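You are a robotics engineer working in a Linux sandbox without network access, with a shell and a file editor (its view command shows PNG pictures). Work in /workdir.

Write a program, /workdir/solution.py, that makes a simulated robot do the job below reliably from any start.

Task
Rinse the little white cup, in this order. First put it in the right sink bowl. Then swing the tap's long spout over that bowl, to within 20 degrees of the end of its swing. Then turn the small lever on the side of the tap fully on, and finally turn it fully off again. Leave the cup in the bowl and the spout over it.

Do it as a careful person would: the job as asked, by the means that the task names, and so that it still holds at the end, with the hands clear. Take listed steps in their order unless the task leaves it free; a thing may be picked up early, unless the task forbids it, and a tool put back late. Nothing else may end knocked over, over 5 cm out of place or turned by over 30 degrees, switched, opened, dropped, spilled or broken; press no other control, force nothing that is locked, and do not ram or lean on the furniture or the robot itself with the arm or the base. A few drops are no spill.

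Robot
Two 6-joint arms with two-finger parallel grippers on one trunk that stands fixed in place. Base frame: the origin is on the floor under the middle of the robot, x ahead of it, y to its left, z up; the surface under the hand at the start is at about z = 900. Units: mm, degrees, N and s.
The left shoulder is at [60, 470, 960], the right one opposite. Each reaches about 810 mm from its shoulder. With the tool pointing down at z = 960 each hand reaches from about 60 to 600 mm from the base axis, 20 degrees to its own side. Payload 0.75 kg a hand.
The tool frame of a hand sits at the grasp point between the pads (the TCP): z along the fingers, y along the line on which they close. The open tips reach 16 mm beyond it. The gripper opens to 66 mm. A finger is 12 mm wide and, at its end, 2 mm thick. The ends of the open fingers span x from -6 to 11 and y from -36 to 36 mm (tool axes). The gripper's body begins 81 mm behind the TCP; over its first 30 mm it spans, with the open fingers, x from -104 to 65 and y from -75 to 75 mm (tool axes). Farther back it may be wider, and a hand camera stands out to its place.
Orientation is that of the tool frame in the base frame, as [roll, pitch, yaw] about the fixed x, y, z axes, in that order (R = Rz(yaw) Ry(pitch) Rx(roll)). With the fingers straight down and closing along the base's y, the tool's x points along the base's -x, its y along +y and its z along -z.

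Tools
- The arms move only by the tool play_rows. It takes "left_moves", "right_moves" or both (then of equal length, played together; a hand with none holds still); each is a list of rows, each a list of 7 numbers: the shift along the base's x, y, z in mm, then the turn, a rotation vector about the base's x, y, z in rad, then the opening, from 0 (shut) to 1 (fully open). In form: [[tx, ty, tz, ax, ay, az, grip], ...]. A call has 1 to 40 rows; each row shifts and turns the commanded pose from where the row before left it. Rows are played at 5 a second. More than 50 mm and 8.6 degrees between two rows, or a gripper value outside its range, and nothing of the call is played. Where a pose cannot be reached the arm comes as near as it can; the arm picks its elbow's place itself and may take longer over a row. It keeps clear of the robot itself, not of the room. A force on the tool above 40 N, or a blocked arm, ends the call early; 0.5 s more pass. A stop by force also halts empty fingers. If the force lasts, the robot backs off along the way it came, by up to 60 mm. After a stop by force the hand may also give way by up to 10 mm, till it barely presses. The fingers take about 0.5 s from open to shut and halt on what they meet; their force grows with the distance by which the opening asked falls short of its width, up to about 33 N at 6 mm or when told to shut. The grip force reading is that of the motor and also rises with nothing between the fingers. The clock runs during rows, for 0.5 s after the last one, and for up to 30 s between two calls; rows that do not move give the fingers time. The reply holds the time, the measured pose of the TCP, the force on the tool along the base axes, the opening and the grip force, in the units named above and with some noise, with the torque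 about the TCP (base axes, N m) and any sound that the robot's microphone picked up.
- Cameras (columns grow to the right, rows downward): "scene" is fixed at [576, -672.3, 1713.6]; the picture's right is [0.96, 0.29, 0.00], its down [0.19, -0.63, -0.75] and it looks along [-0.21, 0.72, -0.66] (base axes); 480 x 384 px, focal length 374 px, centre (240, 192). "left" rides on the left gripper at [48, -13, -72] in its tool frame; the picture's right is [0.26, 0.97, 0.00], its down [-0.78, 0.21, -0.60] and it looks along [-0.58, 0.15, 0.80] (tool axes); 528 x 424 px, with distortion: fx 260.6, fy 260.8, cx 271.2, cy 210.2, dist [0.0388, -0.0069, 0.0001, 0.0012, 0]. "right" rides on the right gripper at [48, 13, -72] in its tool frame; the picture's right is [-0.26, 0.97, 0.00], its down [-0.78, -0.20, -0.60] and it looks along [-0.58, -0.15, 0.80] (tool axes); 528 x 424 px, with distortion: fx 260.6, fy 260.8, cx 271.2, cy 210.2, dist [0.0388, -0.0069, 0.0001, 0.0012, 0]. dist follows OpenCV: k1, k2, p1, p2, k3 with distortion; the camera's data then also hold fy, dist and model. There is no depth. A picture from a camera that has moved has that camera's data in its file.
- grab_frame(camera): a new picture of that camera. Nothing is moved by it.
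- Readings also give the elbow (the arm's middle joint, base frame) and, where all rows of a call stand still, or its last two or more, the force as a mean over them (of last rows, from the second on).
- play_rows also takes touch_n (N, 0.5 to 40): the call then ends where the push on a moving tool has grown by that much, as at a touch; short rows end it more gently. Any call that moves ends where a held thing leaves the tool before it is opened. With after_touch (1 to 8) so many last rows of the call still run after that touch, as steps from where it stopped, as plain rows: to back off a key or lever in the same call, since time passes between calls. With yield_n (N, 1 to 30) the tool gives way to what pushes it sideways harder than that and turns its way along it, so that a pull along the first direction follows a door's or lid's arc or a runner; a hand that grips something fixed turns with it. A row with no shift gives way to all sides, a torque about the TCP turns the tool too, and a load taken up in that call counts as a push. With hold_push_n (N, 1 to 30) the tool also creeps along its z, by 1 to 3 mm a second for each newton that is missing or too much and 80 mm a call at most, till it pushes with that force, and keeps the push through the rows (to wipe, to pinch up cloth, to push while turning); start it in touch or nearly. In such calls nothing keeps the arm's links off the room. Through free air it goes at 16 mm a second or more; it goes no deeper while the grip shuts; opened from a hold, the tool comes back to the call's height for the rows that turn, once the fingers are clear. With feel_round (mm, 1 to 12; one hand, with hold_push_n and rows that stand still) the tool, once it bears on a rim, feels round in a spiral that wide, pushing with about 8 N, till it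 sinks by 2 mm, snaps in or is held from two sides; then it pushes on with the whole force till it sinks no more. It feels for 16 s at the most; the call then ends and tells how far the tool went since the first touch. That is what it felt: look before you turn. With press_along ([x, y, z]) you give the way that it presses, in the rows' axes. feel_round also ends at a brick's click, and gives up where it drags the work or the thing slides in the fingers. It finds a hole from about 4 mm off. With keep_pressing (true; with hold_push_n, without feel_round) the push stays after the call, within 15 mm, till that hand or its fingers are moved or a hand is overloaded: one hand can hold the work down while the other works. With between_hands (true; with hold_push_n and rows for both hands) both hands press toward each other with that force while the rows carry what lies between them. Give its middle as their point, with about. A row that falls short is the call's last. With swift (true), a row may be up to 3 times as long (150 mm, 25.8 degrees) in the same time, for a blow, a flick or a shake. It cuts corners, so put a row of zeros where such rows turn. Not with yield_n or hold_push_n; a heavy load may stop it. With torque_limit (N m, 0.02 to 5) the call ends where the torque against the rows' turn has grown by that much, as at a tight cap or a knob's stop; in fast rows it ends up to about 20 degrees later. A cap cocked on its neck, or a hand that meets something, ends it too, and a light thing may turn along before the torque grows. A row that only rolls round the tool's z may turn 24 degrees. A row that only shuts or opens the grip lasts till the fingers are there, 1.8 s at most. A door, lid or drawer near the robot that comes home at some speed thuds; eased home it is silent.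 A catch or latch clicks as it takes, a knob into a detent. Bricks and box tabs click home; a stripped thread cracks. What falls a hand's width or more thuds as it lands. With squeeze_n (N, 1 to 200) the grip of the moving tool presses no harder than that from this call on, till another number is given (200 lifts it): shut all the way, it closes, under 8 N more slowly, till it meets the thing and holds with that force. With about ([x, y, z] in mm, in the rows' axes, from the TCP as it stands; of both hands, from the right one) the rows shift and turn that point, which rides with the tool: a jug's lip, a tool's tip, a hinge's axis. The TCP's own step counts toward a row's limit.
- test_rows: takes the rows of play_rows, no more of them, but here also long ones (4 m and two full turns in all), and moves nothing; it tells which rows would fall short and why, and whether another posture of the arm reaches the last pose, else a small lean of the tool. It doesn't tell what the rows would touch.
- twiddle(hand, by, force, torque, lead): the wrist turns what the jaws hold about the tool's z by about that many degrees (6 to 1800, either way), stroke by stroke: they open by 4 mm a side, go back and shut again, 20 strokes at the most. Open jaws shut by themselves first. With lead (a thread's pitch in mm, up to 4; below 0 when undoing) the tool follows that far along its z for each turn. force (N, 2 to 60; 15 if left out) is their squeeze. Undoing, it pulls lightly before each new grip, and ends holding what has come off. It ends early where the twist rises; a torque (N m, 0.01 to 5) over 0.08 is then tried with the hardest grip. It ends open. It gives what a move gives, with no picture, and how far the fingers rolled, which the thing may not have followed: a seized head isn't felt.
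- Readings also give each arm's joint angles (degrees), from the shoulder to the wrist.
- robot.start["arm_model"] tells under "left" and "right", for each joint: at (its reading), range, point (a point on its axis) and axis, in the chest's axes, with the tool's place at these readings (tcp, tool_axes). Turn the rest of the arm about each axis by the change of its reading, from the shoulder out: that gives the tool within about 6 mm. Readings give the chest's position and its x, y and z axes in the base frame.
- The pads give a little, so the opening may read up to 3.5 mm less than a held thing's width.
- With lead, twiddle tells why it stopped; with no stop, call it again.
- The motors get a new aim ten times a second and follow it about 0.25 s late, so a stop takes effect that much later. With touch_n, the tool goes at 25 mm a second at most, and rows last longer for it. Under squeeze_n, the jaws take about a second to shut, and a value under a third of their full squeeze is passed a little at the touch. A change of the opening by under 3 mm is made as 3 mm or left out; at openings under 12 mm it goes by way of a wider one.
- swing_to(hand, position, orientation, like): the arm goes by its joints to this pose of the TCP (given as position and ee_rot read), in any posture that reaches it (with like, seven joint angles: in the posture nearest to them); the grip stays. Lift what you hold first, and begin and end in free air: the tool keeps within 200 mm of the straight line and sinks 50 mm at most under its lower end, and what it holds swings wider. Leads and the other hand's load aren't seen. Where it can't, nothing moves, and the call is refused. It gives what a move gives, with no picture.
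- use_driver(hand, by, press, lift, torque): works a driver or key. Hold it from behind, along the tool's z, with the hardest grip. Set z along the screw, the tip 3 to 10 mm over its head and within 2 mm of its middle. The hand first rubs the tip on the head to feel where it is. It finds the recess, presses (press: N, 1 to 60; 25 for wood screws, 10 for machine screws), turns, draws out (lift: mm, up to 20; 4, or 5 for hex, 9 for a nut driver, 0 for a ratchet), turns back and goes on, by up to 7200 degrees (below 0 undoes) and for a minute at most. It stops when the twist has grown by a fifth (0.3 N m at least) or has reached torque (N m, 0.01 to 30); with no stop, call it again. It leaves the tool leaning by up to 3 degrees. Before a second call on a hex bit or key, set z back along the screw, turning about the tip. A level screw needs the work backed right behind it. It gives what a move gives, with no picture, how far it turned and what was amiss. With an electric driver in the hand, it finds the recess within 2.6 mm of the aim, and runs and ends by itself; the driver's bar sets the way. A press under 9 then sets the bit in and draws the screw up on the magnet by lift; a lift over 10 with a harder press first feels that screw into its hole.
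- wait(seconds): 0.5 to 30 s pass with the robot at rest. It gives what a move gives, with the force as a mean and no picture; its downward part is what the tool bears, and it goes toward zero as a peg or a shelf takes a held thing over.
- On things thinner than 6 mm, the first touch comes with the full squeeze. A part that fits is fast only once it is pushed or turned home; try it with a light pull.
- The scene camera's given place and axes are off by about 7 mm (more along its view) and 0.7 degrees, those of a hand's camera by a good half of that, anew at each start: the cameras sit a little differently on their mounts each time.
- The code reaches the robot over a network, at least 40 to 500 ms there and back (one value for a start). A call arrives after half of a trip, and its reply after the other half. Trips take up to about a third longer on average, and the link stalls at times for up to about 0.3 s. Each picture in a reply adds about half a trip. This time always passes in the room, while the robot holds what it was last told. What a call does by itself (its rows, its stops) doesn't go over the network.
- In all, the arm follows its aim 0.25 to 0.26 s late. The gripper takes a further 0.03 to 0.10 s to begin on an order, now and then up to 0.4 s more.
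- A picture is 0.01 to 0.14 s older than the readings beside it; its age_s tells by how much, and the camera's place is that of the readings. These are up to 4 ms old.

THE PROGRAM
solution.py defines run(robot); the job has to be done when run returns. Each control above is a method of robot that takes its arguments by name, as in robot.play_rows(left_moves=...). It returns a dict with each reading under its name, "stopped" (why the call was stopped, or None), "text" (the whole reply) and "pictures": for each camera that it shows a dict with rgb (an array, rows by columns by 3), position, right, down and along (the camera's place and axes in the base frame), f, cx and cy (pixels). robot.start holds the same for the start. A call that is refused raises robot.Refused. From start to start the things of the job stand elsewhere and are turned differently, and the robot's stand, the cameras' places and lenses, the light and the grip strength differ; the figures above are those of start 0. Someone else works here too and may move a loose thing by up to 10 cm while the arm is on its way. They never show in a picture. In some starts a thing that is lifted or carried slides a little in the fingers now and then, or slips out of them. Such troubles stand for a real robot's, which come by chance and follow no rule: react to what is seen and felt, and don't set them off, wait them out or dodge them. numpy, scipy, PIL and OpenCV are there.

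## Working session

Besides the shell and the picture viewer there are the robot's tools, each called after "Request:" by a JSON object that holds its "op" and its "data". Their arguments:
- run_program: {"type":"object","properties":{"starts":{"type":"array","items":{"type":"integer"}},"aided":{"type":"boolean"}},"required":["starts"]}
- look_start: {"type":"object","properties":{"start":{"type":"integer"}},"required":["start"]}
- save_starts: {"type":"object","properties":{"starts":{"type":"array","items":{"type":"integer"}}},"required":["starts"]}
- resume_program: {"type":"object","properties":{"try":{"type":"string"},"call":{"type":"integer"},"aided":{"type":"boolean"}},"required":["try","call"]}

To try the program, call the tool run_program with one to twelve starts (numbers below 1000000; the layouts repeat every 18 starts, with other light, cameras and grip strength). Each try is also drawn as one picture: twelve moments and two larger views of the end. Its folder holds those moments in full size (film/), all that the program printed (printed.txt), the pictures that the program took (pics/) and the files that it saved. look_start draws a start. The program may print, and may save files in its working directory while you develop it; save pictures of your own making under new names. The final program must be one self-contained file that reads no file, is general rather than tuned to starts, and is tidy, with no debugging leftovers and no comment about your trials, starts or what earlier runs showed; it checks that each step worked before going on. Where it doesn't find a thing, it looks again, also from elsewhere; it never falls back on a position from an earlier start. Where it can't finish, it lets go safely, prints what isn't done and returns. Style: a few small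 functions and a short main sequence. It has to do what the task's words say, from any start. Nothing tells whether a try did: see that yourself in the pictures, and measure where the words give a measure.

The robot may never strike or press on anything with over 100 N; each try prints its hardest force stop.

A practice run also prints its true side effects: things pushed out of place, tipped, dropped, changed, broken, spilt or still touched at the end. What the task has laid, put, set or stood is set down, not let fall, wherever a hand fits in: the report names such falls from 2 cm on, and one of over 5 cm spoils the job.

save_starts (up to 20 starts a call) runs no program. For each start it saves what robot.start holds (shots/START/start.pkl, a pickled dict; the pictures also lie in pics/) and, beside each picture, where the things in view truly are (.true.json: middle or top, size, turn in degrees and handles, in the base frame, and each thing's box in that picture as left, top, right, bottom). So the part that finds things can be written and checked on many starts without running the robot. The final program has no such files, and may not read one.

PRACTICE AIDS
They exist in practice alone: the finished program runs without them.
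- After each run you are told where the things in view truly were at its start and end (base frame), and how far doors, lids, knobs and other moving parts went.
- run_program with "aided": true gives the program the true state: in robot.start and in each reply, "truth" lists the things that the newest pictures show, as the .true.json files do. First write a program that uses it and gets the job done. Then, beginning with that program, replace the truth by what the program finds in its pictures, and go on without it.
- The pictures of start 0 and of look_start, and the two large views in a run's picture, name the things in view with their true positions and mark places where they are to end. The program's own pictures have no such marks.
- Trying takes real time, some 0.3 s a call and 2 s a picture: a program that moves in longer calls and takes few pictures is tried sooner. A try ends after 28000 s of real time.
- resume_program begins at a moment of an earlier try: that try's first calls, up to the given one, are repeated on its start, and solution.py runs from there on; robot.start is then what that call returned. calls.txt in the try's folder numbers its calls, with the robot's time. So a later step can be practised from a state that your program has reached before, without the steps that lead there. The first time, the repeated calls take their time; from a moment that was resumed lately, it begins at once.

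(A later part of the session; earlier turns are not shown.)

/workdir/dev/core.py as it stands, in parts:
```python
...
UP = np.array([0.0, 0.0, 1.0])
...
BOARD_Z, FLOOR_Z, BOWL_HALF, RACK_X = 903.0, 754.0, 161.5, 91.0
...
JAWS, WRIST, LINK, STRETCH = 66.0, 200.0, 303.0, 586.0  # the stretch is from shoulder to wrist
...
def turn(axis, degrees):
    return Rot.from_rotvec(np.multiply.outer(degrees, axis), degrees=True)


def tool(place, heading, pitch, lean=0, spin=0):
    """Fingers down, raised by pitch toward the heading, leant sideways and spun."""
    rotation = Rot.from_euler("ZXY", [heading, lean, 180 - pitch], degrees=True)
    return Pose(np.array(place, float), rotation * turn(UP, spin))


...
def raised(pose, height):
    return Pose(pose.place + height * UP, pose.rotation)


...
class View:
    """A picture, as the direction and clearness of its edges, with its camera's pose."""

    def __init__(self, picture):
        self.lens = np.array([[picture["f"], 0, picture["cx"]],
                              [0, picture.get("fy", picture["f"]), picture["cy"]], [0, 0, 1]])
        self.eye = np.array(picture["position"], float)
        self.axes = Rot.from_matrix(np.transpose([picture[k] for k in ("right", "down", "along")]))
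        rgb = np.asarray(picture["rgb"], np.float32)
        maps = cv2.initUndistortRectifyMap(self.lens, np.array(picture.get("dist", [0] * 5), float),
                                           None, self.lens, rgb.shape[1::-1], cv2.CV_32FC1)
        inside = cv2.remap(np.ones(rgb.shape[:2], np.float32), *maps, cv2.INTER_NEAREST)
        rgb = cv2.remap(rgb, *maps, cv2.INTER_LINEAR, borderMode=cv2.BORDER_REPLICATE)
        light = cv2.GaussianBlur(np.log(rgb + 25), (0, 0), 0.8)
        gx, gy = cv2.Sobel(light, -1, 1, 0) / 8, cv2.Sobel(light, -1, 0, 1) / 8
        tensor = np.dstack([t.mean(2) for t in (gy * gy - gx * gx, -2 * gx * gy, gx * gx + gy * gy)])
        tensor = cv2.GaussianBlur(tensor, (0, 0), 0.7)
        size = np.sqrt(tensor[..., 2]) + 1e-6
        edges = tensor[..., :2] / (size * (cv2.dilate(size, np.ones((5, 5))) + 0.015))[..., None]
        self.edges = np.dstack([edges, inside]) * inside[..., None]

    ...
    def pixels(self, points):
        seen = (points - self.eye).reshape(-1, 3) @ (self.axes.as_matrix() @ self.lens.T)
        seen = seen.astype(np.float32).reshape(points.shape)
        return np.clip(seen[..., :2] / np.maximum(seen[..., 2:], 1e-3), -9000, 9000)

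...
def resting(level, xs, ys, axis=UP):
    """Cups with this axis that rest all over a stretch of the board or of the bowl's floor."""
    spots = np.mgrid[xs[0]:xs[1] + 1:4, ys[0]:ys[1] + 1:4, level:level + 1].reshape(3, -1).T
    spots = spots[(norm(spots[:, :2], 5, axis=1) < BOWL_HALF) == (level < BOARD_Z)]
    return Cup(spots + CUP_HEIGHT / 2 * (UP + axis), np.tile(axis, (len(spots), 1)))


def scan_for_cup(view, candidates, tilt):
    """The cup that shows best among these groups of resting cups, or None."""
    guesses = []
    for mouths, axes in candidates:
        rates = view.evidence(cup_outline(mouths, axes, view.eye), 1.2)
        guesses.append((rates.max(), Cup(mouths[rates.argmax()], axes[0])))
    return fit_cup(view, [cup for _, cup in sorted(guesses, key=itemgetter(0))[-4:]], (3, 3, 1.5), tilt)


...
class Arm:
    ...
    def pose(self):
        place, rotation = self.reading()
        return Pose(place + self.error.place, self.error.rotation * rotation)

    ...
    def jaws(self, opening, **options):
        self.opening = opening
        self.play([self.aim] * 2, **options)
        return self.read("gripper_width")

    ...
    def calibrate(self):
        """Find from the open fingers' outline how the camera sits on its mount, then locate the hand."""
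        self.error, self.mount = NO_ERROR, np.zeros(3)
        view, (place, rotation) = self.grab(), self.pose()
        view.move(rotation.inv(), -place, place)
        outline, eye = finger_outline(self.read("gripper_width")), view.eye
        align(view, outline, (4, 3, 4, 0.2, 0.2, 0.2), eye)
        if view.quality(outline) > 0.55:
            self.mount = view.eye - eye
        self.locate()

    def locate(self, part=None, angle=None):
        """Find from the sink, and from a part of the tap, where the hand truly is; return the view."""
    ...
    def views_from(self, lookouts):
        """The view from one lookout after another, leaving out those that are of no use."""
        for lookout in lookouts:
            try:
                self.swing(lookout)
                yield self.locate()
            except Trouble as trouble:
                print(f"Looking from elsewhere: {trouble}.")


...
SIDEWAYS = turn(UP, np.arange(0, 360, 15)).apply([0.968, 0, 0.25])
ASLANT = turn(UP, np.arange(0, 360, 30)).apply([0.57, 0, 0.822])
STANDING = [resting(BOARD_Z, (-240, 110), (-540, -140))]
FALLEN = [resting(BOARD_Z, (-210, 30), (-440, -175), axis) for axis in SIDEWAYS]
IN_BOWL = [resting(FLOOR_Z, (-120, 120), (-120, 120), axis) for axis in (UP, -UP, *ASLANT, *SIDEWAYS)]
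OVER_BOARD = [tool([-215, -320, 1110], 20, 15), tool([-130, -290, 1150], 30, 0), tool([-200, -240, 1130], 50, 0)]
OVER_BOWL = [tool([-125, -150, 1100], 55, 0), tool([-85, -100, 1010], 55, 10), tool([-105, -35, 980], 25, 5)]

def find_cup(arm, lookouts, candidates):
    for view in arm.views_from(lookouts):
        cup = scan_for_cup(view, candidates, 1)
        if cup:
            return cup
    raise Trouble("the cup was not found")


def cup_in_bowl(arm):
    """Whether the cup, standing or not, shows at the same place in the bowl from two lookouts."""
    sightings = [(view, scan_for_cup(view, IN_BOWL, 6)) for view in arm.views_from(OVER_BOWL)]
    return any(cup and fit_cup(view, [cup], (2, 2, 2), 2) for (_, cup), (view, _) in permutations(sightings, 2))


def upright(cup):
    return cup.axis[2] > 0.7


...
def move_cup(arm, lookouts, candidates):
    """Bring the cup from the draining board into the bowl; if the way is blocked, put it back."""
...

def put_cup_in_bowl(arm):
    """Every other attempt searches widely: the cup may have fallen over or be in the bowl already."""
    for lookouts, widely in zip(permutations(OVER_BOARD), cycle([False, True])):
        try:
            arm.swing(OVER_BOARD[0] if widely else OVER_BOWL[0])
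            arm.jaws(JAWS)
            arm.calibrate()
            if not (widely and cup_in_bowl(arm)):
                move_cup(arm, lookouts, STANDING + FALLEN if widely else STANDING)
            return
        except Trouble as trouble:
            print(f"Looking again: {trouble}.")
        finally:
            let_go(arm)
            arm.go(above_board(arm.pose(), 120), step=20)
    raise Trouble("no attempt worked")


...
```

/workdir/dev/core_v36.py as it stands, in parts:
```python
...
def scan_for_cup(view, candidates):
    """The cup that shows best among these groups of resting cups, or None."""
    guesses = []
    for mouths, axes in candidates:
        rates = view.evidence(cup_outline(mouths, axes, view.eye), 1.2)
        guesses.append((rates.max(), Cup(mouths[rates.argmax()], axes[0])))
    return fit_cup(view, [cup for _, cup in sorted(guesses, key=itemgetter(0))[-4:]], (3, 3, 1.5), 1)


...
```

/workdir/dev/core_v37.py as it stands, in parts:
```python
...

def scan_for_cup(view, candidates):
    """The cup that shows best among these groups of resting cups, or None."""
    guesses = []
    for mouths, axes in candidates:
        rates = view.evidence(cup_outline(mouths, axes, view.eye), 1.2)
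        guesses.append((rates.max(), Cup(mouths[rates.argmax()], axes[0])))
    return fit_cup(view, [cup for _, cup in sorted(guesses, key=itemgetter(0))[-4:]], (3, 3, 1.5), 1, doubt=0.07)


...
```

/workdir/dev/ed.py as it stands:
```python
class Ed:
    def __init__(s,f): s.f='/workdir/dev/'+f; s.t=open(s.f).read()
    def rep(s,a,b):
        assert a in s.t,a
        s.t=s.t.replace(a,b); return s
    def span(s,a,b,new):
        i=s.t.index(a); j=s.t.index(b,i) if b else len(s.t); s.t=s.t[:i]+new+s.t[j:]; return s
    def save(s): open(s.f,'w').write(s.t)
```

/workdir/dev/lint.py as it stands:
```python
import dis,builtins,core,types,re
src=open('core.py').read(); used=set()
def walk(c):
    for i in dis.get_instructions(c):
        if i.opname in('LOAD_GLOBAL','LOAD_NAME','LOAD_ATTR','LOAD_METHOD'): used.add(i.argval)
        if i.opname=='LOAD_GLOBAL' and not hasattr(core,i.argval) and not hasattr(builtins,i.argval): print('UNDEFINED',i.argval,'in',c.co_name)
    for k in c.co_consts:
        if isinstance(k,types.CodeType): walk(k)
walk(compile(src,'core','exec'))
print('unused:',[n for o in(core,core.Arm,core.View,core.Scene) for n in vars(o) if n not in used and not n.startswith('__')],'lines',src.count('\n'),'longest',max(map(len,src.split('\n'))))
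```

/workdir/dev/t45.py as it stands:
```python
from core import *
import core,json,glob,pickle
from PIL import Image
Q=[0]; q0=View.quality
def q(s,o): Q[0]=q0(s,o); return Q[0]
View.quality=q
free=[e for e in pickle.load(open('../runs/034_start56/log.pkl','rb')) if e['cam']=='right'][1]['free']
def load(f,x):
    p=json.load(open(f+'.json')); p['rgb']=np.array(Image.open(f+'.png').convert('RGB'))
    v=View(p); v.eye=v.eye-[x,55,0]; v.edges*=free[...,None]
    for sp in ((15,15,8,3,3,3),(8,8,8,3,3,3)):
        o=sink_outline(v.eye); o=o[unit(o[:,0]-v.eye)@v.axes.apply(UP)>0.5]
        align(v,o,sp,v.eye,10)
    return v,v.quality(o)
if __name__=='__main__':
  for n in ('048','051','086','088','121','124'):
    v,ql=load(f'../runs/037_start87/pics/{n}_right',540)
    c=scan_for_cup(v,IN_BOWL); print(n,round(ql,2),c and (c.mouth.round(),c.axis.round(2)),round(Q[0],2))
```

```bash
cd /workdir/dev && cat > t50.py <<'EOF'
from t45 import *
G=np.mgrid[-120:121:3,-120:121:3,FLOOR_Z:FLOOR_Z+1][...,0].T
def floor(v,p):
    im=cv2.undistort(np.asarray(p['rgb'],np.float32),v.lens,np.array(p['dist'],float))
    return cv2.remap(cv2.GaussianBlur(np.log(im+25),(0,0),0.8),v.pixels(G),None,cv2.INTER_LINEAR).mean(2)
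def logged(d,k):
    e=[e for e in pickle.load(open(f'../runs/{d}/log.pkl','rb')) if e['cam']=='right'][k]
    v=View(e['pic']); v.eye,v.axes=e['eye'],e['axes']; return floor(v,e['pic'])
def filed(d,n,x):
    f=f'../runs/{d}/pics/{n}_right'; p=json.load(open(f+'.json')); p['rgb']=np.array(Image.open(f+'.png').convert('RGB'))
    return floor(load(f,x)[0],p)
P=[('e '+a,logged(a,1),logged('039_'+a[4:],2)) for a in ('019_start49','025_start67','019_start41','019_start46','034_start56','038_start87')]
P+=[('F '+a,logged(a,1),logged('039_'+a[4:],-3)) for a in ('019_start49','025_start67','019_start46','038_start87')]
P+=[('F aslant',filed('037_start87','006',540),filed('037_start87','051',540)),('F up',filed('036_start75','006',490),filed('036_start75','054',490))]
T=[]
for n,a,b in P:
    d=abs(b-a-np.median(b-a)); print(n,round(float(np.median(b-a)),3),round(float(cv2.blur(d,(15,15)).max()),3),round(float(cv2.blur(np.minimum(d,0.2),(19,19)).max()),3),round(float(cv2.blur(abs(cv2.blur(b-a-np.median(b-a),(4,4))),(15,15)).max()),3))
    T.append(np.vstack([np.exp(a)-25,np.exp(b)-25,d*600]))
Image.fromarray(np.clip(np.hstack(T),0,255).astype('uint8')).resize((1296,324)).save('a.png')
EOF
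timeout 300 python t50.py
```

```text
e 019_start49 -0.034 0.595 0.101 0.639
e 025_start67 0.057 0.804 0.144 0.847
e 019_start41 -0.003 0.348 0.112 0.354
e 019_start46 -0.073 0.197 0.092 0.207
e 034_start56 -0.08 0.869 0.189 0.816
e 038_start87 -0.081 0.38 0.12 0.362
F 019_start49 -0.005 0.708 0.182 0.741
F 025_start67 0.018 1.517 0.199 1.489
F 019_start46 -0.129 0.509 0.185 0.479
F 038_start87 -0.138 0.611 0.193 0.593
F aslant -0.032 0.717 0.197 0.704
F up -0.006 0.542 0.187 0.533
```

View /workdir/dev/a.png

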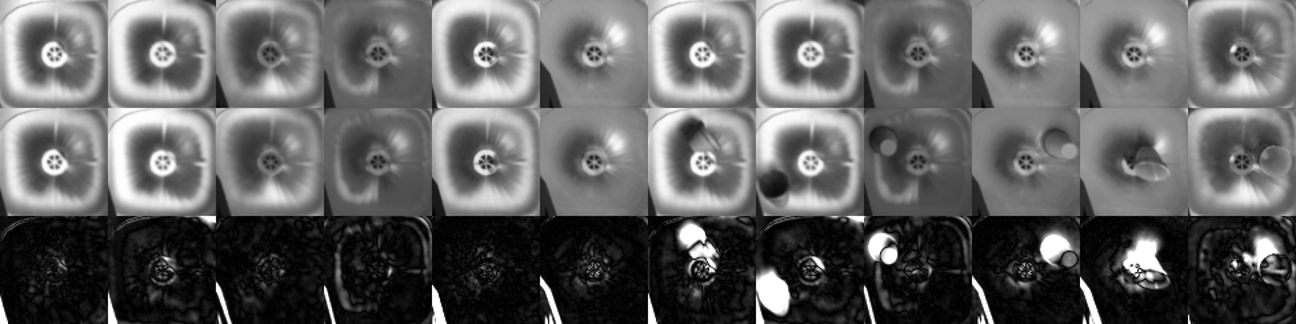

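```bash
cd /workdir/dev && python - <<'EOF'
from ed import Ed
e = Ed('core.py')
e.rep('''def scan_for_cup(view, candidates, tilt):''', '''def scan_for_cup(view, candidates):''')
e.rep('''[-4:]], (3, 3, 1.5), tilt)''', '''[-4:]], (3, 3, 1.5), 1)''')
e.rep('scan_for_cup(view, candidates, 1)', 'scan_for_cup(view, candidates)')
e.rep('''ASLANT = turn(UP, np.arange(0, 360, 30)).apply([0.57, 0, 0.822])
''', '')
e.rep('''IN_BOWL = [resting(FLOOR_Z, (-120, 120), (-120, 120), axis) for axis in (UP, -UP, *ASLANT, *SIDEWAYS)]
''', '')
e.rep('''OVER_BOWL = [tool([-125, -150, 1100], 55, 0), tool([-85, -100, 1010], 55, 10), tool([-105, -35, 980], 25, 5)]''',
      '''OVER_BOWL = tool([-125, -150, 1100], 55, 0)''')
e.rep('''    """A picture, as the direction and clearness of its edges, with its camera's pose."""''',
      '''    """A picture, as its light and the direction and clearness of its edges, with its camera's pose."""''')
e.rep('''        self.edges = np.dstack([edges, inside]) * inside[..., None]''',
      '''        self.light, self.edges = light.mean(2), np.dstack([edges, inside]) * inside[..., None]''')
e.span('def cup_in_bowl', 'def upright', '''def bowl_floor(arm):
    """A map of the light on the bowl's floor in 3 mm steps, masked where it is hidden."""
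    arm.swing(OVER_BOWL)
    arm.jaws(JAWS)
    view = arm.calibrate()
    spots = np.mgrid[-120:121:3, -120:121:3, FLOOR_Z:FLOOR_Z + 1][..., 0].T
    light, free = (cv2.remap(layer, view.pixels(spots), None, cv2.INTER_LINEAR)
                   for layer in (view.light, view.edges[..., 2]))
    return np.ma.array(light, mask=(free < 1) | (norm(spots[..., :2], 3, axis=2) > 120))


def cup_in_bowl(floor, empty):
    """Whether a patch of the cup's size has changed on the bowl's floor since it was empty."""
    change = abs(floor - empty - np.ma.median(floor - empty))
    return cv2.blur(np.minimum(change.filled(0), 0.3), (15, 15)).max() > 0.19


''')
e.rep('''            self.mount = view.eye - eye
        self.locate()''', '''            self.mount = view.eye - eye
        return self.locate()''')
e.span('def put_cup_in_bowl', '        except Trouble as trouble:\n            print(f"Looking again: {trouble}.")\n        finally:', '''def put_cup_in_bowl(arm):
    """Every other attempt also reckons with a cup that has fallen over."""
    floors = []
    for lookouts, candidates in zip(permutations(OVER_BOARD), cycle([STANDING, STANDING + FALLEN])):
        try:
            floors.append(bowl_floor(arm))
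            if not cup_in_bowl(floors[-1], floors[0]):
                move_cup(arm, lookouts, candidates)
            return
''')
e.save()
EOF
python lint.py
cat > t51.py <<'EOF'
from t45 import *
class A:
    def __init__(s,v): s.v=v
    swing=jaws=lambda s,x:0
    def calibrate(s): return s.v
def view_of(e):
    v=View(e['pic']); v.eye,v.axes=e['eye'],e['axes']; v.edges*=e['free'][...,None]; return v
def log(d): return [e for e in pickle.load(open(f'../runs/{d}/log.pkl','rb')) if e['cam']=='right']
def logged(d,k): return bowl_floor(A(view_of(log(d)[k])))
def filed(d,n,x): return bowl_floor(A(load(f'../runs/{d}/pics/{n}_right',x)[0]))
P=[('e '+a,logged(a,1),logged('039_'+a[4:],2)) for a in ('019_start49','025_start67','019_start41','019_start46','034_start56','038_start87')]
for d in sorted(glob.glob('../runs/0[123]*/log.pkl')):
    d=d.split('/')[2]
    if int(d[:3])<17 or int(d[:3]) in (24,27,39): continue
    es=[e for e in log(d) if ('sink',) in e['fits'] and norm(e['pose'][0]-OVER_BOWL.place)<20]
    if len(es)>1: P.append(('e(retry) '+d,*[bowl_floor(A(view_of(e))) for e in es[:2]]))
P+=[('F '+a,logged(a,1),logged('039_'+a[4:],-3)) for a in ('019_start49','025_start67','019_start46','038_start87')]
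P+=[('F aslant',filed('037_start87','006',540),filed('037_start87','051',540)),('F up',filed('036_start75','006',490),filed('036_start75','054',490))]
for n,a,b in P:
    ch=abs(b-a-np.ma.median(b-a)); print(n,round(float(cv2.blur(np.minimum(ch.filled(0),0.3),(15,15)).max()),3),cup_in_bowl(b,a))
EOF
timeout 400 python t51.py
```

```text
unused: ['run'] lines 755 longest 119
e 019_start49 0.061 False
e 025_start67 0.107 False
e 019_start41 0.049 False
e 019_start46 0.081 False
e 034_start56 0.049 False
e 038_start87 0.076 False
F 019_start49 0.282 True
F 025_start67 0.294 True
F 019_start46 0.277 True
F 038_start87 0.296 True
F aslant 0.299 True
F up 0.286 True
```

```bash
cd /workdir/dev && python - <<'EOF'
from ed import Ed
e = Ed('core.py')
e.rep('''def bowl_floor(arm):
    """A map of the light on the bowl's floor in 3 mm steps, masked where it is hidden."""
    arm.swing(OVER_BOWL)''', '''def bowl_floor(arm, lookout):
    """A map of the light on the bowl's floor in 3 mm steps, masked where it is hidden."""
    arm.swing(lookout)''')
e.rep('''    floors = []
''', '''    floors, over_bowl = [], OVER_BOWL
''')
e.rep('floors.append(bowl_floor(arm))', 'floors.append(bowl_floor(arm, over_bowl))')
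e.rep('''            print(f"Looking again: {trouble}.")
        finally:''', '''            print(f"Looking again: {trouble}.")
            if not floors:
                over_bowl = raised(over_bowl, -15)
        finally:''')
e.save()
EOF
python lint.py; cp core.py core_v40.py; cp core.py ../solution.py
```

```text
unused: ['run'] lines 757 longest 119
```

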